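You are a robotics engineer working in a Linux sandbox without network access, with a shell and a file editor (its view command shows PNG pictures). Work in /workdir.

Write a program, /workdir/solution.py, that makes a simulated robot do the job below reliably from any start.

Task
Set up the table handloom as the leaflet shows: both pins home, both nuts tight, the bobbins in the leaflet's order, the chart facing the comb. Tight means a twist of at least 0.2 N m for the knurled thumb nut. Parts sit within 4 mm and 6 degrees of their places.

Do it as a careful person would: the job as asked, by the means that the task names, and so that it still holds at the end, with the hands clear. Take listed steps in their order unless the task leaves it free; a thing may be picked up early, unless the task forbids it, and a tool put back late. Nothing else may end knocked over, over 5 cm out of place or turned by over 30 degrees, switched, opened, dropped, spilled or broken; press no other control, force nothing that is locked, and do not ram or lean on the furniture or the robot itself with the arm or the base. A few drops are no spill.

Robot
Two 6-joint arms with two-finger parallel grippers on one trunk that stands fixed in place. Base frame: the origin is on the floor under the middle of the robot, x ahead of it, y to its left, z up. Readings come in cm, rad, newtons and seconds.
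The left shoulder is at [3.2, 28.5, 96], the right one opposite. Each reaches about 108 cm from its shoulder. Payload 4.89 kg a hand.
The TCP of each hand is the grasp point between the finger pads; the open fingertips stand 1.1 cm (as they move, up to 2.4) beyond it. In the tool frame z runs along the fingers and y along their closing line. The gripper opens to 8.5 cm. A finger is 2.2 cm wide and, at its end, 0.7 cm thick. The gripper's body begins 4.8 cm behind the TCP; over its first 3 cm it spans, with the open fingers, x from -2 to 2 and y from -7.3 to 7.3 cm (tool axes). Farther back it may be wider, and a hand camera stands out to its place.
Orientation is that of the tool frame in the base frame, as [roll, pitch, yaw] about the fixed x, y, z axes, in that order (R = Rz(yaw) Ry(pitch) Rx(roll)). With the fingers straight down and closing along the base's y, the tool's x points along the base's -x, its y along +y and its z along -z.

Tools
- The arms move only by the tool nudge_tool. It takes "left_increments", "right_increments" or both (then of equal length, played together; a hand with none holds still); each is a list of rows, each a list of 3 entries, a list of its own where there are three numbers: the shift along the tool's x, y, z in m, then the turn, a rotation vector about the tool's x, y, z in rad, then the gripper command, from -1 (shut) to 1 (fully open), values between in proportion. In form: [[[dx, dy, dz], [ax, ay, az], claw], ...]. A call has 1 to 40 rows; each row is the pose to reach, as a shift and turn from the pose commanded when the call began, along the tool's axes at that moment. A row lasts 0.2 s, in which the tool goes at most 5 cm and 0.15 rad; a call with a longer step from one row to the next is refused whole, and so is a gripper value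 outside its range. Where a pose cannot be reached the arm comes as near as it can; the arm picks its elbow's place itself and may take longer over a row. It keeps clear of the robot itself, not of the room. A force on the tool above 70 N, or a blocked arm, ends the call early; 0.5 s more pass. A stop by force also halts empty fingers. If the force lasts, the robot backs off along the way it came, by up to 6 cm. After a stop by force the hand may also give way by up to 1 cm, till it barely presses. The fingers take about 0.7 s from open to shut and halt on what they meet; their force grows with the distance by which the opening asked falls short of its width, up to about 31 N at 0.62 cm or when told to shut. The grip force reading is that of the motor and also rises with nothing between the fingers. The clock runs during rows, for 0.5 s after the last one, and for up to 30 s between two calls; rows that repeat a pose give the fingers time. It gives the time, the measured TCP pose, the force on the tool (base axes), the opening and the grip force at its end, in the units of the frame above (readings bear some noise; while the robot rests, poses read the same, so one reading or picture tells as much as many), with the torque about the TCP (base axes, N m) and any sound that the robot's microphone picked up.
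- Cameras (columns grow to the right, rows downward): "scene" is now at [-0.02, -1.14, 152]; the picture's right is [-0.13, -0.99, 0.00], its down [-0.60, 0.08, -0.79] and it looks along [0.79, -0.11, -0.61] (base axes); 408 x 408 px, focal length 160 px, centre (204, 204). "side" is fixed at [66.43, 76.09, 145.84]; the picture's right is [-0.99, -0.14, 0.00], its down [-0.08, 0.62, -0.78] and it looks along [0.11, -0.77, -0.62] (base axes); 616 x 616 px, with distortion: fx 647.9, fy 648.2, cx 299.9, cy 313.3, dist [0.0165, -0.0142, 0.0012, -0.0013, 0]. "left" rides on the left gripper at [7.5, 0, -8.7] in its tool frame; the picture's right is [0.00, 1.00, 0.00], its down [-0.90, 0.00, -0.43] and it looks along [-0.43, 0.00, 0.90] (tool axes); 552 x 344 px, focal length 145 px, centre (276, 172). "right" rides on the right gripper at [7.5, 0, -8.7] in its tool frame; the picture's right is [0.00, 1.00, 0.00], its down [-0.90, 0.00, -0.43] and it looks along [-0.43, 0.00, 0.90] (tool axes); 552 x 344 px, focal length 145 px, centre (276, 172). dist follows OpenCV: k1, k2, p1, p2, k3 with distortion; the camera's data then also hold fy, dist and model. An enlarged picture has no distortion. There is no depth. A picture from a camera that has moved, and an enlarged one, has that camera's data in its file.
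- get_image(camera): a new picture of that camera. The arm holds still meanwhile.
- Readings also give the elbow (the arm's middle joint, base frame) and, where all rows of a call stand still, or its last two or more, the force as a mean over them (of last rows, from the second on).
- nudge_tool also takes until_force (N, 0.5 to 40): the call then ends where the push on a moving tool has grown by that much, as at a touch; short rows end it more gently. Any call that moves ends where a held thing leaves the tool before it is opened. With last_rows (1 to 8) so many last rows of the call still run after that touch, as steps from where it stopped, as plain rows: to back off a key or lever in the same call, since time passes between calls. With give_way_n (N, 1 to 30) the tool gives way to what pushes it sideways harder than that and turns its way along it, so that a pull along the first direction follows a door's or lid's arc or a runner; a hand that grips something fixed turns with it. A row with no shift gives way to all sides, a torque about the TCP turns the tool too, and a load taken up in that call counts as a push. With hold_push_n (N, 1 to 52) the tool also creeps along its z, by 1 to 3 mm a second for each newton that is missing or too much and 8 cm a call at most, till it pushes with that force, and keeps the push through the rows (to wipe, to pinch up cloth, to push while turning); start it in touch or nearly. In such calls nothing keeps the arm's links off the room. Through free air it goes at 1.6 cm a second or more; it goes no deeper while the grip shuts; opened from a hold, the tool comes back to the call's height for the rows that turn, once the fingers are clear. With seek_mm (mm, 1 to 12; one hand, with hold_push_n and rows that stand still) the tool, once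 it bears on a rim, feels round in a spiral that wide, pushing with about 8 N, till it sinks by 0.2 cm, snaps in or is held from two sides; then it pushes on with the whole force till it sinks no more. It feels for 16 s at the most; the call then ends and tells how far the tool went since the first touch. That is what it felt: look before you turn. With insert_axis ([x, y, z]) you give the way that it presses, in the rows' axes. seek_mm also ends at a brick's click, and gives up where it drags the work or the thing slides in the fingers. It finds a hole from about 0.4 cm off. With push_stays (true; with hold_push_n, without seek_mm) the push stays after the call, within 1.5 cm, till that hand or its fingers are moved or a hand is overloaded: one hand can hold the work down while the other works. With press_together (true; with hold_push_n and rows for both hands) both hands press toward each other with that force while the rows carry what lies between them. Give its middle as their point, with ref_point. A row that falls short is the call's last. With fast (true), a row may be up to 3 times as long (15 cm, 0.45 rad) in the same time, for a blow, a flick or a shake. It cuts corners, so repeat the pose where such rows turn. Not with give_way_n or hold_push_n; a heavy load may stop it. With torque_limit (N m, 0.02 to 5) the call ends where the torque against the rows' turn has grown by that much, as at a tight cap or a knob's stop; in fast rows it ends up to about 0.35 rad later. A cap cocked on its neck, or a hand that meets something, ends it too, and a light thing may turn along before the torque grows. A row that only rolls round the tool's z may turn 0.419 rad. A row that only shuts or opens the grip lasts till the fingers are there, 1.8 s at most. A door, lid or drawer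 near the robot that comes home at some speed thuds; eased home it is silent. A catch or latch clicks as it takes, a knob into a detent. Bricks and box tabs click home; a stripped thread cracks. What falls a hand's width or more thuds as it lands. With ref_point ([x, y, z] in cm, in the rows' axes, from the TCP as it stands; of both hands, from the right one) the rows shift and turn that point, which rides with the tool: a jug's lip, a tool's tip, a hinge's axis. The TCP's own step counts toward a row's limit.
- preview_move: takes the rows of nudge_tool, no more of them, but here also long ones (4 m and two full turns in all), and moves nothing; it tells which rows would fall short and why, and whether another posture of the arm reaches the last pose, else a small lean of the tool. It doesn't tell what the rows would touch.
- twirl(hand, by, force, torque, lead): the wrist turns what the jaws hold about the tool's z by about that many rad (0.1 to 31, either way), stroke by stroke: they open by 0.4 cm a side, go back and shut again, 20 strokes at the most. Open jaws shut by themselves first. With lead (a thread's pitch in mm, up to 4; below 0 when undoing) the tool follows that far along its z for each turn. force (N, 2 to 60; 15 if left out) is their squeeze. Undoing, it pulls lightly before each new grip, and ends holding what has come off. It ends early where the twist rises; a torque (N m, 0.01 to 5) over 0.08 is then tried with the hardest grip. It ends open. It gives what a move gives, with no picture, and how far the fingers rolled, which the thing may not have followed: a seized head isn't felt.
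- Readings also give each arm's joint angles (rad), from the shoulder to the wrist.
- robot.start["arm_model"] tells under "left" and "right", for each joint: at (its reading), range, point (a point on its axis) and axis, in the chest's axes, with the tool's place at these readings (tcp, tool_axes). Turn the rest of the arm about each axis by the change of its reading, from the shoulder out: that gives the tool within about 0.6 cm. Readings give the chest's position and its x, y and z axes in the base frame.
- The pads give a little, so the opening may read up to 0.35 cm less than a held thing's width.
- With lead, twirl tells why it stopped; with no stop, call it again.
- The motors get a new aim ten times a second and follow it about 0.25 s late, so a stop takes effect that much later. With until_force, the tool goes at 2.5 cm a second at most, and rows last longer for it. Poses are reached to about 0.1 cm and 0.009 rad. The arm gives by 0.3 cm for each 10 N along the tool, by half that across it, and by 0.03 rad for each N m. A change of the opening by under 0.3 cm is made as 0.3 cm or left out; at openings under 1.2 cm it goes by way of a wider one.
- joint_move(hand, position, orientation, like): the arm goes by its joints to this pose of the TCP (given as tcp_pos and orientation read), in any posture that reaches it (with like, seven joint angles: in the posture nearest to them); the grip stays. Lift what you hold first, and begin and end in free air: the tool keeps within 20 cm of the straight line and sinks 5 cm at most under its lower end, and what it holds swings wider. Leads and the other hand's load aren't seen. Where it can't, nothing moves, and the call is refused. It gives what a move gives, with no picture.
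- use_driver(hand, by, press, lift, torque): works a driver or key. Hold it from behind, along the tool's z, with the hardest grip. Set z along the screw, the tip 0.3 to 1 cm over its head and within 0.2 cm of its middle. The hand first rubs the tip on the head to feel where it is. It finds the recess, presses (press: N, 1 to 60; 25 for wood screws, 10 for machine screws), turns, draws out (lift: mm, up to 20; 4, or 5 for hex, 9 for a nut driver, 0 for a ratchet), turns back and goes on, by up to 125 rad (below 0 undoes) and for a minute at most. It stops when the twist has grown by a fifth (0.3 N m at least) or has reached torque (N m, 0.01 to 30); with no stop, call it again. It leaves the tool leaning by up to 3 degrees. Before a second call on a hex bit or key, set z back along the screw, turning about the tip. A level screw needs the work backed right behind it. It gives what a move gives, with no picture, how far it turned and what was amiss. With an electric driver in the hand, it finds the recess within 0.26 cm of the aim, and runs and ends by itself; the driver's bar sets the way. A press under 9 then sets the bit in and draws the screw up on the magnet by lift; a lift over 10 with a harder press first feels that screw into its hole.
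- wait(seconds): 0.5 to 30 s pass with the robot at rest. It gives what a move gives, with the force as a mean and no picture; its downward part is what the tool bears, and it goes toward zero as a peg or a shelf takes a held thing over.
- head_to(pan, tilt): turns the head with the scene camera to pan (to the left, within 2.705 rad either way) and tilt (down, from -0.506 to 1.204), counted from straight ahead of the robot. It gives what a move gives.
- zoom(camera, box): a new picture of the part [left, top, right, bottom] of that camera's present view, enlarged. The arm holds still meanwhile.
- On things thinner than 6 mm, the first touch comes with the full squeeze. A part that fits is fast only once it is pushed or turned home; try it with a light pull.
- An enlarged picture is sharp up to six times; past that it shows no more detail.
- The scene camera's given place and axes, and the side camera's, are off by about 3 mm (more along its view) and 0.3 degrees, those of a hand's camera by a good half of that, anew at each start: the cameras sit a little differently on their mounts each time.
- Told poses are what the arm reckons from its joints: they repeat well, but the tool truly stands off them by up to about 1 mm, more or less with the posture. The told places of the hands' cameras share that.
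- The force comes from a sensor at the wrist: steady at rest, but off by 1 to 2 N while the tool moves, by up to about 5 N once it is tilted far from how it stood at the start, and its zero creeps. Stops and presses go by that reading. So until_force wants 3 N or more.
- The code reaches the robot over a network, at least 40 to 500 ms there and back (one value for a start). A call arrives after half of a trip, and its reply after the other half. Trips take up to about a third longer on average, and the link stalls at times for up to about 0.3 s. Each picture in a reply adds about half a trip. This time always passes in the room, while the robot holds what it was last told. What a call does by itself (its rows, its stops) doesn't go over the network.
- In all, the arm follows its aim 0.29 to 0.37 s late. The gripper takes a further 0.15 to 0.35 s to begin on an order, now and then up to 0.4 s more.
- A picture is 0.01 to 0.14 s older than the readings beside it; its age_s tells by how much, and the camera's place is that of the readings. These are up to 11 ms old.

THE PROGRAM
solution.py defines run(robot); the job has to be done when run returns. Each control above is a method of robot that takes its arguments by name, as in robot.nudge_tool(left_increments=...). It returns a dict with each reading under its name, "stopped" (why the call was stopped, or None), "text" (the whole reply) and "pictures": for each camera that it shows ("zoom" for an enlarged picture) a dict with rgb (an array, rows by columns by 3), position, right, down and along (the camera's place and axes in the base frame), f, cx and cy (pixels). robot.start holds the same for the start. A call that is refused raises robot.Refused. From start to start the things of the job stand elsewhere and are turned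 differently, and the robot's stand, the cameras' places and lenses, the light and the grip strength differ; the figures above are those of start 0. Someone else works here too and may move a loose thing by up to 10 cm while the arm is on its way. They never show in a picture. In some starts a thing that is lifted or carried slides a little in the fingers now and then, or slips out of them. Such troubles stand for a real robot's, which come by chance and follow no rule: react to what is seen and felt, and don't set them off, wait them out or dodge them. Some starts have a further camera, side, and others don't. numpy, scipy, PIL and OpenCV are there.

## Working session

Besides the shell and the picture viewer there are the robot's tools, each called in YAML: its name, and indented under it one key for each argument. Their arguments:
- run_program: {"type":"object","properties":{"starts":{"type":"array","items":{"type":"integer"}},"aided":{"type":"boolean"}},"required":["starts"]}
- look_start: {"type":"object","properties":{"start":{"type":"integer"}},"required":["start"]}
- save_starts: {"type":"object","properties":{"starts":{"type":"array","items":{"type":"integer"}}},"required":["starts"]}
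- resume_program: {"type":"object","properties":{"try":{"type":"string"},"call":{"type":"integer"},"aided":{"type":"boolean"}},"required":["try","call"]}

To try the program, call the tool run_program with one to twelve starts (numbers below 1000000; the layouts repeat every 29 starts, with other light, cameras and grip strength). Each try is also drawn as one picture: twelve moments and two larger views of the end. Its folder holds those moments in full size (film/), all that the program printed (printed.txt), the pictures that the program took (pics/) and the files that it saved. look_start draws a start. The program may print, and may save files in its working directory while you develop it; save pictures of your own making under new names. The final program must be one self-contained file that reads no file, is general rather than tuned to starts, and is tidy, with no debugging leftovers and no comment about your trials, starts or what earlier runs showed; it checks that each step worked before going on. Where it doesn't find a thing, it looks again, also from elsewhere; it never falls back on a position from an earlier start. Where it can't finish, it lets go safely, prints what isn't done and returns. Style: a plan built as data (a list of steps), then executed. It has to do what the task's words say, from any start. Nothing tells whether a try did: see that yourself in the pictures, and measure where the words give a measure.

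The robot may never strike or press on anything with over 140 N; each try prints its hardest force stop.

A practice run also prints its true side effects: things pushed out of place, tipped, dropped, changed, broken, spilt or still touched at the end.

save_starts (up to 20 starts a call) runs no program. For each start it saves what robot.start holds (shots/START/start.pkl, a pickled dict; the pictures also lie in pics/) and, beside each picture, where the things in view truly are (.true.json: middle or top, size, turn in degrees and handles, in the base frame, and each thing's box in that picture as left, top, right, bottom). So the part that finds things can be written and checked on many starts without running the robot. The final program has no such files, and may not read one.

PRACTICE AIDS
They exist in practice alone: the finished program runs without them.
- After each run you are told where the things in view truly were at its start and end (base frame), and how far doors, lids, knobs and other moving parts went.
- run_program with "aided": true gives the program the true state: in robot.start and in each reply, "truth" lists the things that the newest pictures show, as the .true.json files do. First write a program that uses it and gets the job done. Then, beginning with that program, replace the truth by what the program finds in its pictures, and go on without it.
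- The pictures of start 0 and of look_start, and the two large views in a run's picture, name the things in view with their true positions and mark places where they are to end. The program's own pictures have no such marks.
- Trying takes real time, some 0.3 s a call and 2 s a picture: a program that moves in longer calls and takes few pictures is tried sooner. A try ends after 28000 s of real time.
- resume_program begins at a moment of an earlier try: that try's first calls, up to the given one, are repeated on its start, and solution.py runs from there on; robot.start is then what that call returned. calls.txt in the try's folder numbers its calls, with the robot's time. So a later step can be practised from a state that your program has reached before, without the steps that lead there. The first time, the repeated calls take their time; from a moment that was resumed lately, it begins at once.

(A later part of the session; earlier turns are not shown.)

```bash
cd /workdir; cat src/h_seats.py src/i_plan.py; cat dev/d3.py dev/x.py dev/drop.py
```

```text
# ---------------------------------------------------------------- putting parts into their seats
# A seat is set by marks on the parts that bear it; its way lists the offsets by which the part comes in.

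Seat = namedtuple('Seat', 'name kind marks way peg', defaults=[None])
Fit = namedtuple('Fit', 'merit support pose')
SIDES = {'left': -POST_X, 'right': POST_X}
IN_PLACE = 0.3
THREAD_HEIGHT, THREAD_LEAD, STROKE, TIGHT = 0.63, 1.0, 1.8, 0.3


def seat_pose(bench, seat):
    """Where the part belongs, by the places of the parts that bear it."""
    marks = np.array([carry(bench.loom[host].pose, point) for host, point in seat.marks])
    axes = rigid(axes=bench.base.pose[:3, :3])
    if len(marks) > 1:
        axes = swing(axes[:3, 0], marks[1] - marks[0]) @ axes
    return shift(*marks.mean(0)) @ axes


def seat_stop(bench, seat, part):
    way = carry(rigid(axes=bench.base.pose[:3, :3]), seat.way)
    return Stop(bench, part, seat_pose(bench, seat), way, (2 if seat.kind is CHART else 1) * OPENING, seat.kind is NUT)


def sight_seat(bench, arm, seat, part, regions):
    """Fits the part and the parts that bear it to new pictures from both hands and the head; gives the views."""
    free = list(dict.fromkeys([bench.base, part] + [bench.loom[host] for host, _ in seat.marks]))
    watched = bench.watch(arm, np.vstack(regions + [extent(part, 1), extent(bench.base, 0)]))
    views = bench.look(arm, regions) + watched
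    seen = list(dict.fromkeys(free + list(bench.loom.values())))
    adjust(free + [view.mount for view in watched], seen, views, bench.things)
    if bench.base.support < SURE:
        adjust([bench.base], list(bench.loom.values()), views, bench.things, WIDE)
        adjust(free + [view.mount for view in watched], seen, views, bench.things)
    if bench.base.support < DOUBTFUL:
        raise Trouble('the base is not where it was')
    return views


def line_up(bench, arm, seat, twin, doubt):
    """Brings the held part over its seat and gives the tool pose in which it is home."""
    part = arm.load

    def home():
        return seat_pose(bench, seat) @ twin @ inverse(part.local)

    hover = shift(*seat_stop(bench, seat, part).way[0])
    bench.travel(arm, hover @ home())
    for _ in range(4):
        marks = [carry(bench.loom[host].pose, point) for host, point in seat.marks]
        views = sight_seat(bench, arm, seat, part, [around([mark, carry(hover, mark)], 2.5) for mark in marks])
        find_in_hand(bench, arm, views, doubt)
        if part.support < DOUBTFUL or part.kind is CHART and turn_right_way(bench, part, views):
            break
        doubt = False
        if misplacement(part.kind, part.pose, hover @ seat_pose(bench, seat) @ twin) < 0.45:
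            return home()
        arm.move([shift(z=0.5) @ hover @ home(), hover @ home()], pace=1.0)
    raise Trouble(f'the {seat.name} could not be lined up')


def insert(bench, arm, seat, twin):
    """Feels the held part down into its seat and eases off; where it meets something, lifts it and lines it up again.

    If it comes down on the rim of its seat once more, it feels round there for the opening."""
    def shortfall():
        return (arm.pose[:3, 3] - home[:3, 3]) @ outward

    slack, beyond = (THREAD_HEIGHT + 0.2, 0) if seat.kind is NUT else (IN_PLACE, 0.12)
    for attempt, force in enumerate((5, 5, 8) if seat.kind is NUT else (9, 12, 15)):
        home = line_up(bench, arm, seat, twin, attempt > 0)
        way = seat_stop(bench, seat, arm.load).way
        outward = unit(way[-1])
        arm.move([shift(*offset) @ home for offset in [*way[1:], -beyond * outward]], pace=0.5, until_force=force)
        if attempt and seat.kind not in (BEAM, ROD, NUT) and abs(shortfall() - way[-1] @ outward + 0.2) < 0.6:
            arm.seek(-outward)
            arm.move([shift(*-(shortfall() + beyond) * outward) @ arm.pose], pace=0.5, until_force=force)
        if (short := shortfall()) < slack:
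            if seat.kind in (COMB, CHART):
                arm.move([shift(z=0.15) @ arm.pose])
            return
        arm.move([shift(*offset) @ home for offset in way[::-1] if offset @ outward > short - 0.1] or [arm.pose], pace=1.0)
    raise Trouble(f'the {seat.name} does not go in')


def push_home(bench, arm, seat, twin):
    """Pushes the held pin in by stages and looks after each, for the light base slides where the pin meets something.

    Near home the fingers take the pin afresh, so that it does not bind in its holes."""
    def shortfall():
        return -(inverse(seat_pose(bench, seat)) @ pin.pose)[1, 3]

    def push_to(aim):
        arm.move([shift(*(shortfall() - aim) * bench.base.pose[:3, 1]) @ arm.pose], pace=0.5, until_force=15)

    pin = arm.load
    arm.move([shift(*-(PIN_SHANK + 0.3) * bench.base.pose[:3, 1]) @ line_up(bench, arm, seat, twin, False)], pace=0.5)
    for aim in (PIN_SHANK - 1.5, 0.8, -0.3, -0.3, -0.3):
        if aim < 0:
            arm.set_gap(arm.grasp + SNUG)
            arm.set_gap(0)
        push_to(aim)
        sight_seat(bench, arm, seat, pin, [extent(pin, 2)])
        if shortfall() < 0.12:
            return
        if shortfall() > max(aim + 1, 2.5):
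            push_to(PIN_SHANK + 1.2)
            raise Trouble(f'the {seat.name} does not go in')


def is_seated(bench, seat, part, views, benefit=0.04):
    """Fits the part in its seat, short of it, leaning there and anywhere near; tells whether it fits best in the seat.

    The seat has the benefit of the doubt, the more so against the loose fit, which may slide along the line of sight."""
    def fit(pose, handicap, spread=ON_LOOM):
        part.put(pose, spread, pivot=np.zeros(3) if spread is ON_LOOM else None)
        adjust([part], [part], views, bench.things, (0.15, 0.1, 0.06, 0.04))
        return Fit(part.support - handicap, part.support, part.pose)

    screwed_on = seat.kind is NUT and f'{seat.name} tight' not in bench.achieved
    home, outward = seat_pose(bench, seat) @ shift(z=THREAD_HEIGHT * screwed_on), unit(seat_stop(bench, seat, part).way[-1])
    loose = fit(part.pose, benefit + 0.1, astray(part.kind))
    is_near = np.linalg.norm(part.middle - carry(home, part.shape.middle)) < IN_PLACE and seat.kind is not PIN
    right, wrong = [fit(home, 0)], [fit(shift(*reach * outward) @ home, benefit) for reach in (0.5, 1.0, 1.6)]
    if seat.kind in (COMB, CHART):
        (right if seat.kind is CHART else wrong).extend(fit(home @ turn(X, lean), benefit) for lean in (-5, 5))
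    (right if is_near else wrong).append(loose._replace(pose=right[0].pose) if is_near else loose)
    best = max(right + wrong, key=lambda each: each.merit)
    part.support, part.elusive = best.support, best.support < SURE
    if not part.elusive and any(each is best for each in right):
        part.put(best.pose, ON_LOOM, bench.base, np.zeros(3))
        bench.loom[seat.name] = part
    else:
        part.put(best.pose, astray(part.kind))
        bench.loom.pop(seat.name, None)
    return seat.name in bench.loom


def has_fallen_in(bench, seat):
    """Whether a part that got away has ended up in this seat."""
    for part in bench.spare(seat.kind) if seat.peg is None else bobbin_for(bench, seat.peg):
        if not bench.holder(part) and misplacement(part.kind, part.pose, seat_pose(bench, seat)) < 1:
            for arm in bench.arms:
                bench.park(arm)
            part.way_in = seat_stop(bench, seat, part).way
            return is_seated(bench, seat, part, sight_seat(bench, bench.arms[0], seat, part, [extent(part, 2)]), 0.0)
    return False


def part_for(bench, seat):
    """Of the parts that suit the seat: one in a hand, else the nearest that needs no second grip, else the nearest."""
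    def is_handy(part):
        return bench.holder(part) or best_hold(holds(bench.arms, part.kind.grips), [seat_stop(bench, seat, part), resting(bench, part)])

    parts = bench.spare(seat.kind) if seat.peg is None else bobbin_for(bench, seat.peg)
    if not parts:
        raise Trouble(f'the {seat.name} is nowhere to be seen')
    parts.sort(key=lambda part: 0 if bench.holder(part) else np.linalg.norm(part.middle - seat_pose(bench, seat)[:3, 3]))
    return next(filter(is_handy, parts), parts[0]) if len(parts) > 1 else parts[0]


def install(seat, bench):
    """Takes a part to its seat and leaves it there; the chart, should it tip in its slot, is pinched upright again."""
    def check():
        if not is_seated(bench, seat, part, sight_seat(bench, arm, seat, part, [extent(part, 2)])):
            raise Trouble(f'the {seat.name} is not in its seat')

    if has_fallen_in(bench, seat):
        return
    bench.achieved.discard(f'{seat.name} tight')
    part = part_for(bench, seat)
    goal = seat_stop(bench, seat, part)
    part.goal = goal.pose
    arm, pose = fetch(bench, part, goal)
    bench.park(bench.other(arm))
    (push_home if seat.kind is PIN else insert)(bench, arm, seat, inverse(goal.pose) @ pose)
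    tool, part.way_in = arm.pose, goal.way
    if seat.kind is NUT:
        part.put(part.pose, LEVEL)
        arm.load = None
        arm.twirl(1.0, TIGHT, THREAD_LEAD)
        arm.move([arm.pose @ BACK_OFF], pace=1.5)
    else:
        let_go(arm, goal.opening)
    check()
    for _ in range(4):
        if seat.kind is CHART and angle_between(part.pose[:3, 2], Z) > 3:
            arm.move([tool @ BACK_OFF, tool], pace=0.5, until_force=5)
            arm.set_gap(0)
            let_go(arm, goal.opening)
            check()


def tighten(seat, bench):
    """Screws a nut down in short strokes that keep the fingers off the pegs, till it twice holds against the twist."""
    free_hands(bench)
    nut = bench.loom[seat.name]
    stop = seat_stop(bench, seat, nut)
    if not (hold := best_hold(holds(bench.arms, NUT.grips), [stop])):
        raise Trouble(f'no hand gets at the {seat.name}')
    (arm, grip), stalls = hold, 0
    twin = inverse(stop.pose) @ stop.best(*hold)[1]
    bench.park(bench.other(arm))
    bench.travel(arm, shift(z=THREAD_HEIGHT) @ stop.pose @ twin @ grip.pose @ BACK_OFF)
    arm.set_gap(grip.width + 1.2)
    sight_seat(bench, arm, seat, nut, [extent(nut, 2)])
    home = seat_pose(bench, seat) @ twin @ grip.pose
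    height = (inverse(seat_pose(bench, seat)) @ nut.pose)[2, 3]
    arm.move([shift(z=height) @ home], pace=0.5, until_force=5)
    for _ in range(40):
        arm.move([shift(z=max(height, 0.1)) @ home @ turn(Z, -SWEEP)])
        rolled = arm.twirl(STROKE, TIGHT, THREAD_LEAD)
        height -= rolled * THREAD_LEAD / (20 * math.pi)
        stalls = stalls + 1 if 'twist' in (arm.stopped or '') else 0
        if stalls >= 2 and rolled < 0.2:
            break
    arm.move([home @ BACK_OFF], pace=1.5)
    nut.put(seat_pose(bench, seat) @ shift(z=max(height, 0)), ON_LOOM, bench.base, np.zeros(3))
    if stalls < 2:
        raise Trouble(f'the {seat.name} does not tighten')
    if height > IN_PLACE:
        raise Trouble(f'the {seat.name} sticks above the head rail')
    bench.achieved.add(f'{seat.name} tight')


def studs_in_reach(bench, pose):
    """Whether a plumb hand will get at both nuts with the base in this pose."""
    def reaches(arm, x):
        nut = pose @ shift(x, 0, PLATE_TOP + POST_LENGTH + RAIL_THICKNESS + THREAD_HEIGHT)
        posture = arm.posture(nut @ NUT.grips[0].pose @ BACK_OFF)
        return posture and posture.elbow > 0.36

    return all(any(reaches(arm, x) for arm in bench.arms) for x in SIDES.values())


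def draw_base_near(bench):
    """Slides the base by the least that brings both nuts within reach."""
    free_hands(bench)
    base = bench.base
    moves = sorted(itertools.product(np.arange(0, -12, -0.5), np.arange(-3, 3.1, 0.5), range(-12, 13, 3)),
                   key=lambda move: math.hypot(move[0], move[1], 0.3 * move[2]))
    for x, y, yaw in moves:
        pose = shift(x, y) @ base.pose @ turn(Z, yaw)
        if (studs_in_reach(bench, shift(x=1.0) @ pose)
                and all(has_room(bench, base, blend(base.pose, pose, share), 0.7 * share) for share in (1, 0.5))
                and slide(bench, base, pose)):
            return
    raise Trouble('the base cannot be brought within reach')


# ---------------------------------------------------------------- the plan

def on_uprights(y, z):
    return [(f'{side} upright', (0, y, z)) for side in SIDES]


def from_above(depth, clearance=3.6):
    return [(0, 0, depth + clearance), (0, 0, depth + 0.3)]


def over_hook(side):
    return [(0, 2.2 * side, 3.0), (0, 0.6 * side, 2.2), (0, 0.25 * side, 1.7), (0, 0.05 * side, 0.6)]


FRAME = [
    *(Seat(f'{side} upright', UPRIGHT, [('base', (x, 0, PLATE_TOP))], from_above(SOCKET_TOP - PLATE_TOP))
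      for side, x in SIDES.items()),
    *(Seat(f'{side} pin', PIN, [('base', (x, -SOCKET_FACE, PIN_Z))], [(0, -PIN_SHANK - 1.2, 0), (0, -PIN_SHANK - 0.3, 0)])
      for side, x in SIDES.items()),
    Seat('comb', COMB, [('base', (0, COMB_Y, PLATE_TOP))], from_above(SLOT_TOP - PLATE_TOP)),
    Seat('chart', CHART, [('base', (0, CHART_Y, PLATE_TOP))], from_above(SLOT_TOP - PLATE_TOP)),
    Seat('lower beam', BEAM, on_uprights(-HOOK_Y, HOOK_SEATS[0] + 0.5),
         [(0, -2.8, 4.2), (0, -2.0, 3.0), (0, -0.8, 2.2), (0, -0.25, 1.8), (0, -0.05, 0.6)]),
    Seat('front rod', ROD, on_uprights(-HOOK_Y, HOOK_SEATS[1] + 0.5),
         [(0, -2.6, 2.6), (0, -0.8, 2.1), (0, -0.25, 1.7), (0, -0.05, 0.6)]),
    Seat('back rod', ROD, on_uprights(HOOK_Y, HOOK_SEATS[1] + 0.5), over_hook(1)),
    Seat('upper beam', BEAM, on_uprights(-HOOK_Y, HOOK_SEATS[2] + 0.5), over_hook(-1)),
    Seat('head rail', RAIL, on_uprights(0, POST_LENGTH), from_above(STUD_LENGTH, 1.6)),
]
NUTS = [Seat(f'{side} nut', NUT, [(f'{side} upright', (0, 0, POST_LENGTH + RAIL_THICKNESS))], [(0, 0, 2.6), (0, 0, 1.4)])
        for side in SIDES]
BOBBINS = [Seat(f'bobbin {peg + 1}', BOBBIN, [('head rail', (x, 0, RAIL_THICKNESS))], from_above(PEG_LENGTH, 2.2), peg)
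           for peg, x in enumerate(PEG_XS)][::-1]


def inspect(bench):
    """With the hands clear, looks whether every part is still in its seat."""
    for arm in bench.arms:
        bench.park(arm)
    region, parts = np.vstack([extent(part, 1) for part in bench.loom.values()]), list(bench.loom.values())
    cameras = [arm.camera for arm in bench.arms] + [bench.head]
    views = [View(camera.picture(region), Body(camera.mount.pose, HAND_CAMERA), bench.limbs()) for camera in cameras]
    adjust(parts + [view.mount for view in views], parts, views, bench.things)
    if bench.base.support < DOUBTFUL:
        raise Trouble('the base is not where it was')
    for seat in FRAME + NUTS + BOBBINS:
        part = bench.loom[seat.name]
        is_suspect = seat.kind is COMB or part.shown > 0.5 and part.support < FAIR
        if is_suspect and not is_seated(bench, seat, part, views, 0.1):
            raise Trouble(f'the {seat.name} no longer sits as it should')
    bench.achieved.add('inspected')


Step = namedtuple('Step', 'name act is_done')


def achieving(name, act, mark):
    return Step(name, act, lambda bench: mark in bench.achieved)


def installing(seat):
    return Step(f'put the {seat.name} in place', functools.partial(install, seat), lambda bench: seat.name in bench.loom)


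def tightening(seat):
    return achieving(f'tighten the {seat.name}', functools.partial(tighten, seat), f'{seat.name} tight')


def is_near_enough(bench):
    return 'base' in bench.loom and ('right nut tight' in bench.achieved or studs_in_reach(bench, bench.base.pose))


PLAN = [
    achieving('calibrate the cameras', calibrate, 'calibrated'),
    achieving('find the parts and read the leaflet', take_stock, 'surveyed'),
    Step('stand the base within reach', draw_base_near, is_near_enough),
    *map(installing, FRAME),
    *(step(seat) for seat in NUTS for step in (installing, tightening)),
    *map(installing, BOBBINS),
    achieving('inspect the loom', inspect, 'inspected'),
]
PATIENCE = 6


def undone(bench):
    return [step for step in PLAN if not step.is_done(bench)]


def give_up(bench):
    """Lays down what the hands hold and takes them clear."""
    for arm in bench.arms:
        try:
            if arm.has_dropped:
                arm.load = None
            if arm.load and not lay_down(bench, arm, back=True):
                arm.move([shift(z=TABLE_TOP - arm.pose[2, 3]) @ arm.pose], pace=0.5, until_force=4)
                let_go(arm)
            bench.travel(arm, shift(62, 30 * arm.side, TABLE_TOP + 34) @ tool_axes())
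        except Exception as trouble:
            print(f'clearing the {arm.name} hand: {trouble}')


def run(robot):
    """Does the first step of the plan that is not done, again and again; after a trouble it takes stock anew."""
    bench, setbacks = Bench(robot), Counter()
    while (steps := undone(bench)) and setbacks[steps[0].name] < PATIENCE:
        try:
            steps[0].act(bench)
        except Exception as trouble:
            print(f'{steps[0].name}: {trouble}')
            setbacks[steps[0].name] += 1
            bench.achieved.discard('surveyed')
    if steps:
        give_up(bench)
        print('not done:', '; '.join(step.name for step in steps if step is not PLAN[1] or len(bench.loom) < 2))
    else:
        print('the loom is set up')
# dry run from a saved state: d3.py run call
__name__='x'
exec(open('/workdir/dev/d2.py').read())
_pick=pick
def pick(bench,arm,grip,source):
    print(f'  pick {source.part.name} {arm.name} w{grip.width} cost{grip.cost:.1f} open{source.opening} {show(source.best(arm,grip)[1]@grip.pose)}',flush=True); _pick(bench,arm,grip,source)
def load_state(run,call):
    f=Fake(int(run.split('start')[1])%29); bench=Bench(f); restore(bench,pickle.load(open(f'/workdir/runs/{run}/state_{call}.pkl','rb')),poses=True)
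    f.width=lambda h:bench.arms[h=='right'].grasp
    for a in bench.arms: f.r[a.name+'_tcp_pos']=a.pose[:3,3]; f.r[a.name+'_orientation']=Rotation.from_matrix(a.pose[:3,:3]).as_euler('xyz'); f.r[a.name+'_finger_gap']=a.gap
    bench.achieved.add('surveyed'); return bench
def steps(bench,n=1):
    for step in undone(bench)[:n]:
        t=time.process_time()
        try: step.act(bench); print('\n ok',step.name,round(time.process_time()-t))
        except Trouble as e: print('\n TROUBLE',step.name,e,round(time.process_time()-t)); return False
    return True
if len(sys.argv)>2 and 'start' in sys.argv[1]: steps(load_state(sys.argv[1],int(sys.argv[2])),int(sys.argv[3]) if len(sys.argv)>3 else 1)

_undone=undone; FIRST=[]
def undone(bench):
    steps=_undone(bench); puts=[s for s in steps if s.name.startswith('put')]
    if not FIRST: FIRST.append(len(puts))
    return steps if len(puts)>FIRST[0]-MORE else []
MORE=1

# ==== DEV ONLY: forced drops
DROPS={}; CUR=[None]
def _plan_drops(robot):
    rng=np.random.default_rng(int(abs(sum(robot.start['pictures']['scene']['position']))*1e4)+SALT)
    groups=[['left upright','right upright'],['left pin','right pin'],['comb'],['chart'],['lower beam','upper beam'],['front rod','back rod'],['head rail'],['left nut','right nut'],[f'bobbin {k}' for k in range(1,7)]]
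    groups=[g for g in groups if not ONLY or any(o in g[0] for o in ONLY)]
    for i in rng.permutation(len(groups))[:COUNT]:
        DROPS[f'put the {rng.choice(groups[i])} in place']=[int(rng.choice([1,2,2,2])),float(rng.choice([rng.uniform(.05,.3),rng.uniform(.05,1)]))]
    print('! drops',{k[8:-9]:(v[0],round(v[1],2)) for k,v in DROPS.items()})
_mv=Arm.move
def _dmove(self,waypoints,*a,**k):
    d=DROPS.get(CUR[0])
    if d and self.load is not None and self.load.goal is not None and not k.get('until_force'):
        d[0]-=1
        if d[0]==0:
            del DROPS[CUR[0]]; W=[self.pose]+list(waypoints); t=d[1]*(len(W)-1); i=int(t)
            _mv(self,W[1:i+1]+[blend(W[i],W[i+1],t-i)],*a,**k); print('! drop',self.load.name,self.load.middle)
            load,self.load=self.load,None; self.set_gap(self.gap+1.2); self.load=load; self.set_gap(0)
    return _mv(self,waypoints,*a,**k)
Arm.move=_dmove
def _cur(step):
    def act(bench): CUR[0]=step.name; step.act(bench)
    return step._replace(act=act)
_P1=PLAN[1]; PLAN=[s if s is _P1 else _cur(s) for s in PLAN]
_run3=run
def run(robot): _plan_drops(robot); _run3(robot)
SALT,COUNT,ONLY=1,3,('nut','chart','comb','upright','rail')
```

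```bash
cd /workdir; cat src/f_survey.py
```

```text
# ---------------------------------------------------------------- finding the kit and reading the leaflet

FIXTURES = (BASE, HOLDER, RACK, LEAFLET)
PARTS = ((UPRIGHT, 2, HOLDER), (CHART, 1, HOLDER), (COMB, 1, HOLDER), (BOBBIN, 6, HOLDER), (PIN, 2, HOLDER),
         (NUT, 2, HOLDER), (RAIL, 1, RACK), (BEAM, 2, RACK), (ROD, 2, RACK))
TABLE_LOW, TABLE_HIGH = np.array([55, -75, TABLE_TOP]), np.array([126, 60, TABLE_TOP])
OVERLOOKS = ((78, 27, 0, 10), (70, 38, -25, 20), (82, 18, 20, 15))
COARSE, WIDE = (0.6, 0.3, 0.15, 0.08), (0.8, 0.5, 0.3, 0.15, 0.08, 0.06)
CERTAIN, SURE, FAIR, DOUBTFUL = 0.56, 0.45, 0.4, 0.3
SUNK = 0.33


def overlook(arm, number):
    x, y, yaw, lean = OVERLOOKS[number]
    return shift(x, y * arm.side, TABLE_TOP + 36) @ tool_axes(yaw * arm.side, lean)


def calibrate(bench):
    """Finds how each hand's camera sits on its mount by where it sees the open fingers, against two backgrounds."""
    for arm in bench.arms:
        pads, mount, views = Body(np.eye(4), shape=pads_shape()), arm.camera.mount, []
        for tool in (arm.pose, overlook(arm, 0)):
            bench.travel(arm, tool)
            views.append(View(arm.camera.picture(around(carry(arm.pose, pads.shape.edges[:, :3]), 0.7)), mount, []))
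            views[-1].told = inverse(arm.pose) @ views[-1].told
        adjust([mount], [pads], views, [], (0.3, 0.2, 0.15, 0.08, 0.06, 0.04))
        if pads.support > DOUBTFUL:
            mount.put(mount.pose, CALIBRATED, pivot=carry(inverse(LENS), Z))
        else:
            mount.put(np.eye(4), HAND_CAMERA)
    bench.achieved.add('calibrated')


def overview(bench, number):
    """Pictures of the whole table from both hands, held high over it, and from the head."""
    for arm in bench.arms:
        bench.travel(arm, overlook(arm, number))
    shots = [(arm.camera, 3, [(x, y * arm.side, TABLE_TOP) for x in (56, 102) for y in (-12, 62)]) for arm in bench.arms]
    shots.append((bench.head, 4, [(x, y, TABLE_TOP + z) for x, z in ((62, 0), (120, 26)) for y in (-52, 48)]))
    return [View(camera.picture(region, zoom), camera.mount, bench.limbs()) for camera, zoom, region in shots]


def depth_under_ground(bench, thing):
    """How far a thing reaches under the top of the table or the floor of a tray."""
    points = carry(thing.pose, thing.shape.skin)
    feet, ground = points * (1, 1, 0) + (TABLE_TOP + TRAY_FLOOR / 2) * Z, np.full(len(points), TABLE_TOP)
    for tray in bench.all(HOLDER) + bench.all(RACK):
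        ground += TRAY_FLOOR * (tray.shape.clearance(carry(inverse(tray.pose), feet)) < -0.25)
    return (ground - points[:, 2]).max()


def settle(bench, thing, views):
    """Fits a loose thing; a part that sinks into the ground in this is set on it and fitted again."""
    adjust([thing], [each for each in bench.things if thing in each.chain()] or [thing], views, bench.things, COARSE)
    if thing.kind not in FIXTURES and (depth := depth_under_ground(bench, thing)) > 0.2:
        thing.put(shift(z=depth) @ thing.pose, ON_GROUND)
        adjust([thing], [thing], views, bench.things, COARSE)
        thing.put(thing.pose, astray(thing.kind))


def fitted(bench, kind, poses, spread, views):
    """Things of a kind fitted from these first guesses, the best borne out first."""
    things = [Body(pose, spread, kind.shape, kind.name, kind) for pose in poses]
    for thing in things:
        settle(bench, thing, views)
    return sorted(things, key=lambda thing: -thing.support)


def check_stock(bench, views):
    """Fits the loose things anew; gives up for lost those that the pictures do not bear out or that eluded a hand."""
    for thing in [thing for thing in bench.things if not thing.anchor]:
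        settle(bench, thing, views)
        if thing.elusive:
            bench.eluded.append(thing)
        if thing.elusive or thing.support < min(DOUBTFUL, 0.4 * thing.shown):
            bench.lose(thing)


def find_fixtures(bench, views):
    """Finds the base, the trays and the leaflet, which all face the robot, and sets the cameras roughly by them."""
    found = []
    for kind in FIXTURES:
        if not bench.all(kind):
            poses = ways_to_lie(kind, kind.rests, range(-125, -54), 1.0)
            guesses = likely_poses(kind, poses, TABLE_LOW, TABLE_HIGH, 1.0, views, bench.things, 6)
            found.append(fitted(bench, kind, guesses, FLAT, views)[0])
            bench.things.append(found[-1])
    if found:
        mounts = [] if 'aligned' in bench.achieved else [view.mount for view in views]
        adjust(found + mounts, found, views, bench.things, WIDE)
    bench.things = [thing for thing in bench.things if thing not in found or thing.support > DOUBTFUL]
    for base in set(bench.all(BASE)) & set(found):
        base.put(base.pose, STANDING)
        bench.loom['base'] = base
        for part in set(bench.loom.values()) - {base}:
            part.anchor = base


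def housings(bench, kind):
    """The poses that a part has in a pocket of the tray, or in a seat to which a lost one was on its way."""
    pockets = [tray.pose @ shift(x, y, TRAY_FLOOR) for tray in bench.all(HOLDER) for name, x, y in POCKETS if name == kind.name]
    return pockets + [thing.goal for thing in bench.lost if thing.kind is kind and thing.goal is not None]


def as_sought(bench, kind):
    """The kind, and if it has no tints of its own, with those of its lost bobbins."""
    lost = [thing.colour[:2] for thing in bench.lost if thing.kind is kind is BOBBIN]
    return kind._replace(tints=lost) if lost and bench.wanted is not None else kind


def guesses_for(bench, kind, tray, count, views):
    """Batches of poses in which a missing part may be, the likeliest batch first."""
    def search(poses, step, low, high, foot, top):
        low, high = (np.clip(corner, TABLE_LOW, TABLE_HIGH) + height * Z for corner, height in ((low, foot), (high, top)))
        others = [thing for thing in bench.things if thing.kind not in (BASE, HOLDER, RACK)]
        guesses = likely_poses(as_sought(bench, kind), poses, low, high, step, views, others, count + 6 + len(poses) // 200)
        return guesses, astray(kind) if top > foot else ON_TABLE

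    lost = [thing for thing in bench.lost if thing.kind is kind]
    known = [pose for thing in lost for pose in (thing.origin, thing.pose) if pose is not None]
    yield known + housings(bench, kind), astray(kind) if lost else ON_TABLE
    step = 0.7 if kind.shape.reach > 10 else 0.45
    poses = ways_to_lie(kind, kind.rests, range(360), step)
    for thing in lost:
        yield search(poses, step, thing.middle - 14, thing.middle + 14, 0, PLATE_TOP)
    for each in bench.all(tray):
        if tray is HOLDER:
            yield search(poses, step, each.middle - 16, each.middle + 16, TRAY_FLOOR, TRAY_FLOOR)
        else:
            yield search(poses, step, each.middle - (16, 32, 0), each.middle + (16, 20, 0), 0, TRAY_RIM)
    yield search(poses, step, TABLE_LOW, TABLE_HIGH, 0, PLATE_TOP)
    for thing in lost[-count:] or bench.all(tray):
        yield search(ways_to_sprawl(kind, 1.5 * step), 1.5 * step, thing.middle - 14, thing.middle + 14, 0, 2.8)


def is_plausible(bench, part):
    """Whether a part in this pose would have something under it, and be housed or sunk into nothing."""
    others = [thing for thing in [bench.surroundings] + bench.things if thing.kind is not RACK or part.shape.reach < 10]
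    if any(math.dist(carry(pose, part.shape.middle), part.middle) < 1 for pose in housings(bench, part.kind)):
        others = bench.all(part.kind)
    elif bench.room([(part.shape, shift(z=-1) @ part.pose)], bench.obstacles(), 0.2) >= 0.2:
        return False
    poses = [(other.shape, inverse(other.pose) @ part.pose) for other in others]
    return all(min(shape.room(part.shape, pose, 0), shape.clearance(carry(pose, part.shape.core)).min()) > -SUNK
               for shape, pose in poses)


def hue(view, points, others):
    """The colour that a view shows at those of the points that nothing covers: two tints and a lightness."""
    points = points[view.uncovered(points, others)]
    if len(points) < 8:
        return np.full(3, np.nan)
    tone = np.median(view.sample(view.project(points)), axis=0)
    return np.r_[tint_of(tone), 0.4 * np.log(tone).mean()]


def ring(radius):
    return np.array([radius * carry(spin, X) for spin in spins(Z, 20)])


def facing(view, part, normal):
    """How squarely a view looks at the side of a part that has this normal: from 1 down to -1 for its back."""
    return unit(view.pose[:3, 3] - part.middle) @ part.pose[:3, :3] @ normal


def half_turn(axis, point):
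    return shift(*point) @ turn(axis, 180) @ shift(*-point)


def is_printed(bench, chart, view):
    """Whether the side of the chart that is in view bears the print."""
    field = carry(chart.pose, [(x, 0, z) for x in np.arange(-2.5, 3, 0.5) for z in np.arange(3, 9, 0.5)])
    return np.std(tint_of(view.sample(view.project(field)))[..., 0]) > 0.1


def is_bored(bench, nut, view):
    """Whether the end of the nut that is in view has the hole; None where a lit wall of the hole might hide it."""
    squareness, others = facing(view, nut, Z), [thing for thing in bench.things if thing is not nut]
    end = NUT_HEIGHT * (squareness > 0) * Z
    inner, outer = (hue(view, carry(nut.pose, end + ring(radius)), others)[2] for radius in (0.28, 0.52))
    if outer - inner > 0.12:
        return True
    return False if abs(squareness) > 0.75 and np.isfinite(inner + outer) else None


def is_turned_over(bench, part, views):
    """Whether the print of a chart or the hole of a nut is seen on the other side than its model has it."""
    normal, is_marked = (-Y, is_printed) if part.kind is CHART else (-Z, is_bored)
    for view in sorted(views, key=lambda each: -abs(facing(each, part, normal))):
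        side = facing(view, part, normal)
        if abs(side) > 0.25 and (marked := is_marked(bench, part, view)) is not None:
            return marked != (side > 0)
    return False


def end_for_end(bench, chart, views):
    """The turn, if any, that makes the print and the margins of the chart fit clearly better upside down."""
    views = [view for view in views if facing(view, chart, -Y) > 0.25]
    others, fits = [thing for thing in bench.things if thing is not chart], []
    for flip in [np.eye(4)] + [half_turn(Y, height * Z) for height in (CHART_HEIGHT / 2, PRINT_MIDDLE)]:
        copy = Body(chart.pose @ flip, (0.3, 0.3, 0.3, 2, 2, 2), chart.shape)
        adjust([copy], [copy], views, others)
        fits.append((copy.support, inverse(chart.pose) @ copy.pose))
    support, flip = max(fits[1:], key=lambda fit: fit[0])
    return flip if support > max(fits[0][0] + 0.03, SURE) else None


def turn_right_way(bench, part, views):
    """Turns the model of a chart or a nut if the views show the thing the other way round; tells whether."""
    def turn_by(flip):
        part.local, part.prior = part.local @ flip, part.prior @ flip
        part.pivot = carry(inverse(flip), part.pivot)

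    before = part.local
    if part.kind in (CHART, NUT) and is_turned_over(bench, part, views):
        turn_by(half_turn(Z if part.kind is CHART else X, part.shape.middle))
    if part.kind is CHART and (flip := end_for_end(bench, part, views)) is not None:
        turn_by(flip)
    return part.local is not before


def appraise(bench, part, views):
    """Notes a candidate's colour, and gives its support, less for a wrong colour and for having eluded a hand."""
    colours = [hue(view, carry(part.pose, part.shape.core), bench.things) for view in views]
    if np.isnan(colours).all():
        return 0.0
    part.colour = np.nanmedian(colours, axis=0)
    eluded = sum(thing.kind is part.kind and math.dist(thing.middle, part.middle) < 2 for thing in bench.eluded)
    return part.support - 0.4 * stain(part.colour[:2], as_sought(bench, part.kind).tints) - 0.06 * min(eluded, 2)


def enlist(bench, candidates, least, views):
    """Counts the best of the (merit, part) candidates to the things on the bench, till there are enough of each kind."""
    for merit, part in sorted(candidates, key=lambda pair: 0.04 * (pair[1].pose[2, 2] < 0.9) - pair[0]):
        if merit > least and part.kind.name in missing(bench) and is_plausible(bench, part):
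            turn_right_way(bench, part, views)
            bench.things.append(part)


def find_parts(bench, views, rounds=None):
    """Searches ever farther for the missing parts and takes the certain finds; gives all (merit, part) candidates."""
    searches = [(kind, itertools.islice(guesses_for(bench, kind, tray, count, views), rounds)) for kind, count, tray in PARTS]
    candidates = []
    while batches := [(kind, batch) for kind, search in searches if kind.name in missing(bench) and (batch := next(search, None))]:
        found = [part for kind, batch in batches for part in fitted(bench, kind, *batch, views) if part.support > SURE]
        candidates += [(appraise(bench, part, views), part) for part in found]
        enlist(bench, candidates, CERTAIN, views)
    return candidates


def read_leaflet(bench):
    """Reads the colours of the six bobbins, from left to right, off the leaflet's view from above."""
    leaflet, = bench.all(LEAFLET)
    panel = around(carry(leaflet.pose, [on_plan(14 * a, 8 * b) for a, b in SQUARE]), 0.8)
    others, readings = [thing for thing in bench.things if thing is not leaflet], []
    for camera in [arm.camera for arm in bench.arms] + [bench.head]:
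        view, copy = View(camera.picture(panel), camera.mount, bench.limbs()), Body(leaflet.pose, STANDING, leaflet.shape)
        adjust([copy], [copy], [view], others, COARSE)
        dots = [carry(copy.pose, [on_plan(peg + x, y) for x, y, _ in ring(0.85)]) for peg in PEG_XS]
        reading = np.array([hue(view, dot, others) for dot in dots])
        if copy.support > SURE and np.isfinite(reading).all():
            readings.append(reading)
    if readings:
        bench.wanted = np.median(readings, axis=0)


def bobbin_for(bench, peg):
    """The loose bobbin, if there is one, whose colour the leaflet shows on this peg."""
    if bench.wanted is None or not bench.spare(BOBBIN):
        return []
    seen = np.array([bobbin.colour for bobbin in bench.spare(BOBBIN)])
    cast = np.mean([bobbin.colour for bobbin in bench.all(BOBBIN)], axis=0) - bench.wanted.mean(0)
    pegs = [each for each in range(len(PEG_XS)) if f'bobbin {each + 1}' not in bench.loom]
    rows, columns = linear_sum_assignment(((seen - cast - bench.wanted[pegs, None]) ** 2).sum(2))
    return [bench.spare(BOBBIN)[column] for row, column in zip(rows, columns) if pegs[row] == peg]


def aim_camera(bench, view, seen):
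    """Fits a camera's mount from several tilts, and keeps the fit in which its view bears these things out best."""
    mount, start, fits = view.mount, view.mount.local, []
    for tilt, pan in itertools.product((0, -0.45, 0.45), repeat=2):
        mount.local = start @ turn(X, tilt) @ turn(Y, pan)
        adjust([mount], seen, [view], bench.things, (0.3, 0.15, 0.08))
        fits.append((sum(thing.support * thing.shown for thing in seen), mount.local))
    mount.local = max(fits, key=lambda fit: fit[0])[1]


def align_cameras(bench, views):
    """Turns the three cameras on their mounts till they agree on the parts that are found at a first glance."""
    find_parts(bench, views, 2)
    seen = [thing for thing in bench.things if thing.kind not in (HOLDER, RACK, LEAFLET)]
    aim_camera(bench, views[-1], seen)
    adjust(seen + [view.mount for view in views], seen, views, bench.things, (0.3, 0.2, 0.15, 0.08, 0.06, 0.04))
    bench.achieved.add('aligned')


def missing(bench):
    counts = [(kind, 1) for kind in (BASE, LEAFLET)] + [(kind, count) for kind, count, _ in PARTS]
    return [kind.name for kind, count in counts if len(bench.all(kind)) < count]


def take_stock(bench):
    """Looks over the table from one place after another till nothing is missing; at last takes less certain finds."""
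    candidates = []
    for arm in bench.arms:
        if arm.has_dropped:
            arm.load.put(arm.load.pose, ASTRAY)
            bench.lose(arm.load)
            arm.load = None
    for number in range(len(OVERLOOKS)):
        views = overview(bench, number)
        check_stock(bench, views)
        find_fixtures(bench, views)
        if 'aligned' not in bench.achieved and bench.all(BASE):
            align_cameras(bench, views)
        candidates += find_parts(bench, views)
        if bench.wanted is None and bench.all(LEAFLET):
            read_leaflet(bench)
        if not missing(bench) and bench.wanted is not None:
            break
    enlist(bench, candidates, SURE, views)
    if not missing(bench):
        bench.lost = []
    if not bench.all(BASE):
        raise Trouble('the base is nowhere to be seen')
    bench.achieved.add('surveyed')
```

```bash
cd /workdir; cat dev/d2.py dev/dry.py dev/fake.py | head -150; ls runs/035_start422 | head -30; dev/L 035_start422 "== put the comb" 48 170
```

```text
__name__='x'
exec(open('/workdir/dev/dry.py').read())
def explain(bench,stop,arm,grips,n=6):
    names=['room']+[t.name for t in bench.things if t is not stop.part]
    opts=sorted(((a+g.cost,i,j) for i,g in enumerate(grips) for j,a in enumerate(stop.awkwardness(g))))[:n]
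    for a,i,j in opts:
        g=grips[i]; tool=stop.poses[j]@g.pose; out=[]
        for tn,t,gap in [('at',tool,g.width+OPENING),('off',stand_off(arm,tool),g.width+OPENING),('hov',shift(*stop.way[0])@tool,g.width)] if len(stop.way) else []:
            if not arm.posture(t): out.append(tn+' unreach'); continue
            for mn,m in zip(['hand','wrist','fore'],arm.limbs(t,gap)):
                for nm,o in zip(names,bench.obstacles(stop.part)):
                    r=Bench.room([m],[o],0.3)
                    if r<0.3: out.append(f'{tn}:{mn}/{nm} {r:.2f}')
        print('  ',arm.name,round(a,2),show(tool),round(stop.hindrance(arm,g,stop.poses[j]),2),out)
exec(open('/workdir/dev/base.py').read())
from fake import Fake
import warnings; warnings.simplefilter('ignore')
os.chdir('/tmp'); LAY=layouts()
class V: mount=None
Bench.look=Bench.watch=lambda *a,**k:[V]
def adjust(free,seen,*a,**k):
    for t in seen: t.support=0.8; t.shown=1
def is_seated(bench,seat,part,views,*a):
    part.support=.8; part.put(seat_pose(bench,seat)@shift(z=THREAD_HEIGHT*(seat.kind is NUT and f'{seat.name} tight' not in bench.achieved)),ON_LOOM,bench.base,np.zeros(3)); bench.loom[seat.name]=part; return True
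def turn_right_way(*a): return False
Camera.picture=lambda *a:None
View=lambda *a:V
Arm.move=_move
def seed(bench,s):
    items=LAY[s]; B,L=frames(items); R=B@shift(31.9,0,0)@turn(Z,2)
    def add(kind,pose): bench.things.append(Body(pose,ON_TABLE,kind.shape,kind.name,kind)); return bench.things[-1]
    bench.loom['base']=add(BASE,B); add(HOLDER,L); add(RACK,R); add(LEAFLET,B@shift(-12,19,0)@turn(Z,-8))
    for x in(4.5,-8.5): add(UPRIGHT,L@shift(x,16.23,.6))
    for x in(8.5,-5): add(PIN,L@shift(x,-6.3,1.4)@turn(Z,90))
    add(COMB,L@shift(7.5,7.73,.6)); add(CHART,L@shift(-6.03,7.73,.6))
    for x in(-2.03,10.5): add(NUT,L@shift(x,13.74,.6))
    bench.wanted=np.random.rand(6,3)
    for x,c in zip((-11,-6.6,-2.2,2.2,6.6,11),(1,3,5,0,2,4)): add(BOBBIN,L@shift(x,0,.6)).colour=bench.wanted[c]
    for kind,name,xs in((RAIL,'rail',[-10]),(BEAM,'beam',[-5,0]),(ROD,'rod',[4.5,8.5])):
        got=[i for i in items if name in i[0]]
        for i in got: add(kind,shift(*i[1])@turn(Z,i[2])@turn(X,i[3] if kind is RAIL else 0)@shift(*-kind.shape.middle))
        for x in xs[::-1]+[13,17,21]:
            p=R@shift(x,0,1.6-kind.shape.low[2])@turn(Z,90)
            if len(bench.all(kind))<len(xs) and bench.room([(kind.shape,p)],[(t.shape,t.pose) for t in bench.things[4:]],1)>=1: add(kind,p)
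    bench.achieved|={'calibrated'}
for name in('lay_down','hand_over','draw_base_near'):
    def wrap(f,name=name):
        def g(*a,**k):
            b=a[0].base.pose.copy(); r=f(*a,**k); print(' ',name,a[1].name if len(a)>1 else show(inverse(b)@a[0].base.pose),bool(r),end=';'); return r
        return g
    globals()[name]=wrap(globals()[name])
PLAN[2]=PLAN[2]._replace(act=draw_base_near)
def dry(s):
    f=Fake(s); bench=Bench(f); seed(bench,s); f.width=lambda h:bench.arms[h=='right'].grasp
    for a in bench.arms: a.hand.local=shift(78,27*a.side,110)@tool_axes(0,10); f.r[a.name+'_tcp_pos']=a.pose[:3,3]; f.r[a.name+'_orientation']=Rotation.from_matrix(a.pose[:3,:3]).as_euler('xyz')
    bench.achieved.add('surveyed'); t0=time.process_time(); print('==',s,end=' ')
    for step in PLAN:
        if not step.is_done(bench):
            t=time.process_time()
            try: step.act(bench)
            except Trouble as e: print('TROUBLE',step.name,e); break
            if time.process_time()-t>8: print(' slow',step.name,round(time.process_time()-t),end=';')
    print(' robot',f.r['time_s'],'cpu',round(time.process_time()-t0),flush=True)
    return bench
if __name__=='__main__':
    for s in sys.argv[1:]: dry(int(s))
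# kinematic dry run without pictures
import numpy as np,pickle
from scipy.spatial.transform import Rotation
class Fake:
    class Refused(Exception): pass
    def __init__(s,start): s.start=pickle.load(open(f'/workdir/shots/{start}/start.pkl','rb')); s.r=dict(s.start); s.r['stopped']=None; s.r['text']=''; s.tw=0; s.width=lambda h:0
    def twirl(s,hand,by,**k):
        s.tw+=by; t=s.tw>39; s.r['time_s']+=9
        if s.tw>42: s.tw=0
        s.r[hand+'_finger_gap']=4.0; s.r[hand+'g']=0
        return dict(s.r,stopped='the twist' if t else None,**{'fingers rolled':0.01 if t else by})
    def nudge_tool(s,**k):
        for h in('left','right'):
            rows=k.get(h+'_increments')
            if not rows: continue
            assert len(rows)<=40
            p=np.zeros(3);q=Rotation.identity()
            for d,a,g in rows:
                assert np.linalg.norm(np.array(d)-p)<=.05 and (Rotation.from_rotvec(a)*q.inv()).magnitude()<=.15 and -1<=g<=1
                p=np.array(d);q=Rotation.from_rotvec(a)
            R=Rotation.from_euler('xyz',s.r[h+'_orientation'])
            s.r[h+'_tcp_pos']=np.array(s.r[h+'_tcp_pos'])+100*R.apply(p); s.r[h+'_orientation']=(R*q).as_euler('xyz')
            key=h+'g'
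            if g>-1: s.r[h+'_finger_gap']=(g+1)*4.25
            elif s.r.get(key,1)>-1: s.r[h+'_finger_gap']=s.width(h)
            s.r[key]=g; s.r['time_s']=round(s.r['time_s']+.2*len(rows)+.7,1)
        return dict(s.r)
calls.txt
film
film.png
fit001.jpg
fit001.pkl
fit002.jpg
fit003.jpg
fit003.pkl
fit004.jpg
fit005.jpg
fit005.pkl
fit006.jpg
fit007.jpg
fit007.pkl
fit008.jpg
fit009.jpg
fit009.pkl
fit010.jpg
fit011.jpg
fit011.pkl
fit012.jpg
log.txt
pics
printed.txt
solution.py
state_116.pkl
state_132.pkl
state_171.pkl
state_187.pkl
state_19.pkl
== put the comb in place call 19 t227.9 cpu77
 > close_in t262.1 left
  fit1 comb 0.78/2.0 d[ 0.01 -0.17 -0.01][-1.   0.6  0.1]
  t272.6 left -> [78.25  7.95 78.14][-179.7   23.3   85.6] err[ 0.06  0.01 -0.02] F[0.1, 1.2, 1.8] gap2.99 
 > find_in_hand t276.7 left
  find_in_hand comb None support 0.66 moved [-0.02  0.16 -0.  ] 1.0deg [0.66 0.69 0.68 0.37 0.33]
  pic2
  weight comb 1.0
 > lay_down t276.7 left
 > hand_over t276.7 left
 > lay_down t276.7 left
 > lay_down t276.7 left
 > set_down t276.7 left
  t292.1 left -> [78.35  7.82 77.98][-179.5   24.2   86.3] err[ 0.01 -0.    3.05] F[-1.5, 1.7, 1.3] gap1.59 stopped in row 4 (left hand): the force on the tool changed by
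 > lay_down t292.9 left
 > hand_over t292.9 left
 > lay_down t292.9 left
 > lay_down t292.9 left
 > set_down t292.9 left
  t305.0 left -> [78.35  7.82 77.98][-179.5   24.2   86.3] err[-0.03  0.05  3.  ] F[-0.5, 0.7, 0.7] gap1.59 stopped in row 3 (left hand): the force on the tool changed by
 > lay_down t305.8 left
 > hand_over t305.8 left
 > lay_down t305.8 left
 > lay_down t305.8 left
 > set_down t305.8 left
  t317.8 left -> [78.35  7.82 77.98][-179.5   24.2   86.3] err[ 0.   -0.04  3.1 ] F[-0.3, 1.0, 1.1] gap1.59 stopped in row 3 (left hand): the force on the tool changed by
 > lay_down t318.6 left
 > hand_over t318.6 left
 > lay_down t318.6 left
 > lay_down t318.6 left
 > set_down t318.6 left
  t330.9 left -> [78.35  7.82 77.98][-179.5   24.2   86.3] err[ 0.05 -0.02  3.07] F[0.2, 0.9, 0.9] gap1.59 stopped in row 4 (left hand): the force on the tool changed by 
 > lay_down t331.8 left
 > hand_over t331.8 left
 > lay_down t331.8 left
 > lay_down t331.8 left
 > set_down t331.8 left
  t343.9 left -> [78.35  7.82 77.98][-179.5   24.2   86.3] err[0.   0.04 2.96] F[-0.1, 0.5, 0.6] gap1.59 stopped in row 4 (left hand): the force on the tool changed by as
 > lay_down t344.7 left
 > hand_over t344.7 left
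 > lay_down t344.7 left
 > lay_down t344.7 left
 > set_down t344.7 left
  t357.8 left -> [78.35  7.82 77.98][-179.5   24.2   86.3] err[-0.05  0.05  0.18] F[-0.6, 0.8, 4.1] gap1.59 
 > close_in t361.7 left
  fit3 comb 0.81/2.0 d[-0.06 -0.11  0.05][ 0.6 -0.2  0.3]
  t369.1 left -> [78.25  7.83 78.17][180.   22.7  86. ] err[ 0.01  0.05 -0.02] F[0.1, 1.0, 1.7] gap3.04 
 > find_in_hand t373.2 left
```

```bash
cd /workdir; grep -n "t292.1" runs/035_start422/log.txt | cut -c1-400; sed -n 1,12p runs/035_start422/calls.txt | cut -c1-200; sed -n 28,48p runs/035_start422/calls.txt | cut -c1-260; cat dev/debug.py | head -60; ls runs/035_start422/film
```

```text
18:  t292.1 left -> [78.35  7.82 77.98][-179.5   24.2   86.3] err[ 0.01 -0.    3.05] F[-1.5, 1.7, 1.3] gap1.59 stopped in row 4 (left hand): the force on the tool changed by as much as was asked; the commanded pose now lies on the row's line, as far along as the tool got
1 0.1 s zoom
2 3.1 s nudge_tool
3 3.1 s zoom
4 3.3 s zoom
5 5.2 s nudge_tool
6 5.3 s zoom
7 5.4 s zoom
8 5.5 s zoom
9 5.6 s zoom
10 5.7 s zoom
11 5.8 s zoom
12 5.9 s zoom
28 46.8 s zoom
29 47.9 s nudge_tool
30 50.6 s nudge_tool
31 52.4 s nudge_tool
32 56.2 s nudge_tool
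33 58.3 s nudge_tool
34 60.3 s nudge_tool
35 60.4 s zoom
36 65.0 s nudge_tool
37 67.3 s nudge_tool
38 70.0 s nudge_tool
39 71.5 s nudge_tool
40 71.5 s zoom
41 72.7 s nudge_tool
42 75.3 s nudge_tool
43 77.3 s nudge_tool
44 79.4 s nudge_tool
45 79.5 s zoom
46 79.5 s zoom
47 79.6 s zoom
48 82.5 s nudge_tool


# ==== DEV ONLY
import os, pickle, time, traceback
np.set_printoptions(precision=2, suppress=True, linewidth=200)
def show(T): return f'{np.round(T[:3,3],2)}{np.round(Rotation.from_matrix(T[:3,:3]).as_euler("xyz",degrees=True),1)}'
_count = [0]
def overlay(view, sightings, up=1.0):
    im = cv2.resize(np.clip(view.tone**2-6,0,255), None, fx=up, fy=up, interpolation=cv2.INTER_CUBIC); im = (255*(np.clip(im,0,255)/255.)**0.7).astype(np.uint8)
    for s in sightings:
        if s.view is view:
            for p, n, w in zip(view.project(carry(s.thing.pose, s.points)), s.normals, s.misses()[1]):
                q = (p+0.5)*up-0.5; t = n[::-1]*(1,-1)*1.2
                cv2.line(im, tuple(((q-t)*16).astype(int)), tuple(((q+t)*16).astype(int)), (0,255,0) if w > .4 else (255,0,255), 1, cv2.LINE_AA, 4)
    return im
_adjust = adjust
QUIET = [0]
def adjust(free, seen, views, others, *a, **k):
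    before = [b.pose.copy() for b in free]
    r = _adjust(free, seen, views, others, *a, **k)
    if QUIET[0] or not views: return r
    _count[0] += 1
    print(f'  fit{_count[0]}', '; '.join(f'{b.name or "cam"} {b.support:.2f}/{b.shown:.1f} d{carry(b.pose,b.pivot)-carry(p,b.pivot)}{np.degrees(to_twist(b.pose@inverse(p))[3:]).round(1)}' for b, p in zip(free, before) if b.name))
    if not os.environ.get('NOPIC'):
        ims = [overlay(v, r) for v in views[:6]]; h = max(i.shape[0] for i in ims)
        cv2.imwrite(f'fit{_count[0]:03d}.jpg', np.hstack([np.pad(i, ((0,h-i.shape[0]),(0,3),(0,0))) for i in ims])[..., ::-1], [cv2.IMWRITE_JPEG_QUALITY, 85])
    return r
_move = Arm.move
def _logged(self, waypoints, *a, **k):
    r = _move(self, waypoints, *a, **k); T = waypoints[-1]
    if 'slip' in r['text'] or 'left the' in r['text']: print('  TEXT', r['text'][-300:])
    if k.get('until_force') or k.get('hold_push_n') or k.get('torque_limit') or self.stopped or VERBOSE:
        print(f'  t{r["time_s"]} {self.name} -> {show(T)} err{self.pose[:3,3]-T[:3,3]} F{r[self.name+"_contact_force"]} gap{self.gap} {self.stopped or ""}')
    return r
Arm.move = _logged
VERBOSE = False
class Counted:
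    def __init__(self, robot):
        self.robot, self.start, self.n = robot, dict(robot.start), 0
        if 'left' not in (self.start.get('pictures') or {}) or 'scene' not in self.start['pictures']:
            self.start['pictures'] = {c: robot.get_image(camera=c)['pictures'][c] for c in ('left', 'right', 'scene')}; self.n = 3
    def __getattr__(self, name):
        f = getattr(self.robot, name)
        if name == 'Refused': return f
        def call(**k):
            self.n += 1; r = f(**k)
            for line in r.get('text', '').split('\n'):
                if 'sound' in line.lower() or 'heard' in line.lower(): print('  SOUND', line[:200])
            return r
        return call
def why(bench, arm, tool):
    names = ['room'] + [t.name for t in bench.things if t is not arm.load] + ['ohand', 'owrist', 'ofore']
    load = [(arm.load.shape, tool @ arm.load.local)] if arm.load else []
    out = []
    for mn, m in zip(['hand', 'wrist', 'fore', 'load'], arm.limbs(tool) + load):
        for n, o in zip(names, bench.obstacles(arm.load) + bench.other(arm).limbs()):
            r = Bench.room([m], [o], 1.8)
            if r < 1.8: out.append(f'{mn}/{n} {r:.2f}')
    p = arm.posture(tool)
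    print('   at', show(tool), np.array(p[:4]) if p else None, out)
00_220s.png
01_262s.png
02_292s.png
03_344s.png
04_385s.png
05_436s.png
06_516s.png
07_574s.png
08_640s.png
09_710s.png
10_819s.png
11_884s.png
```

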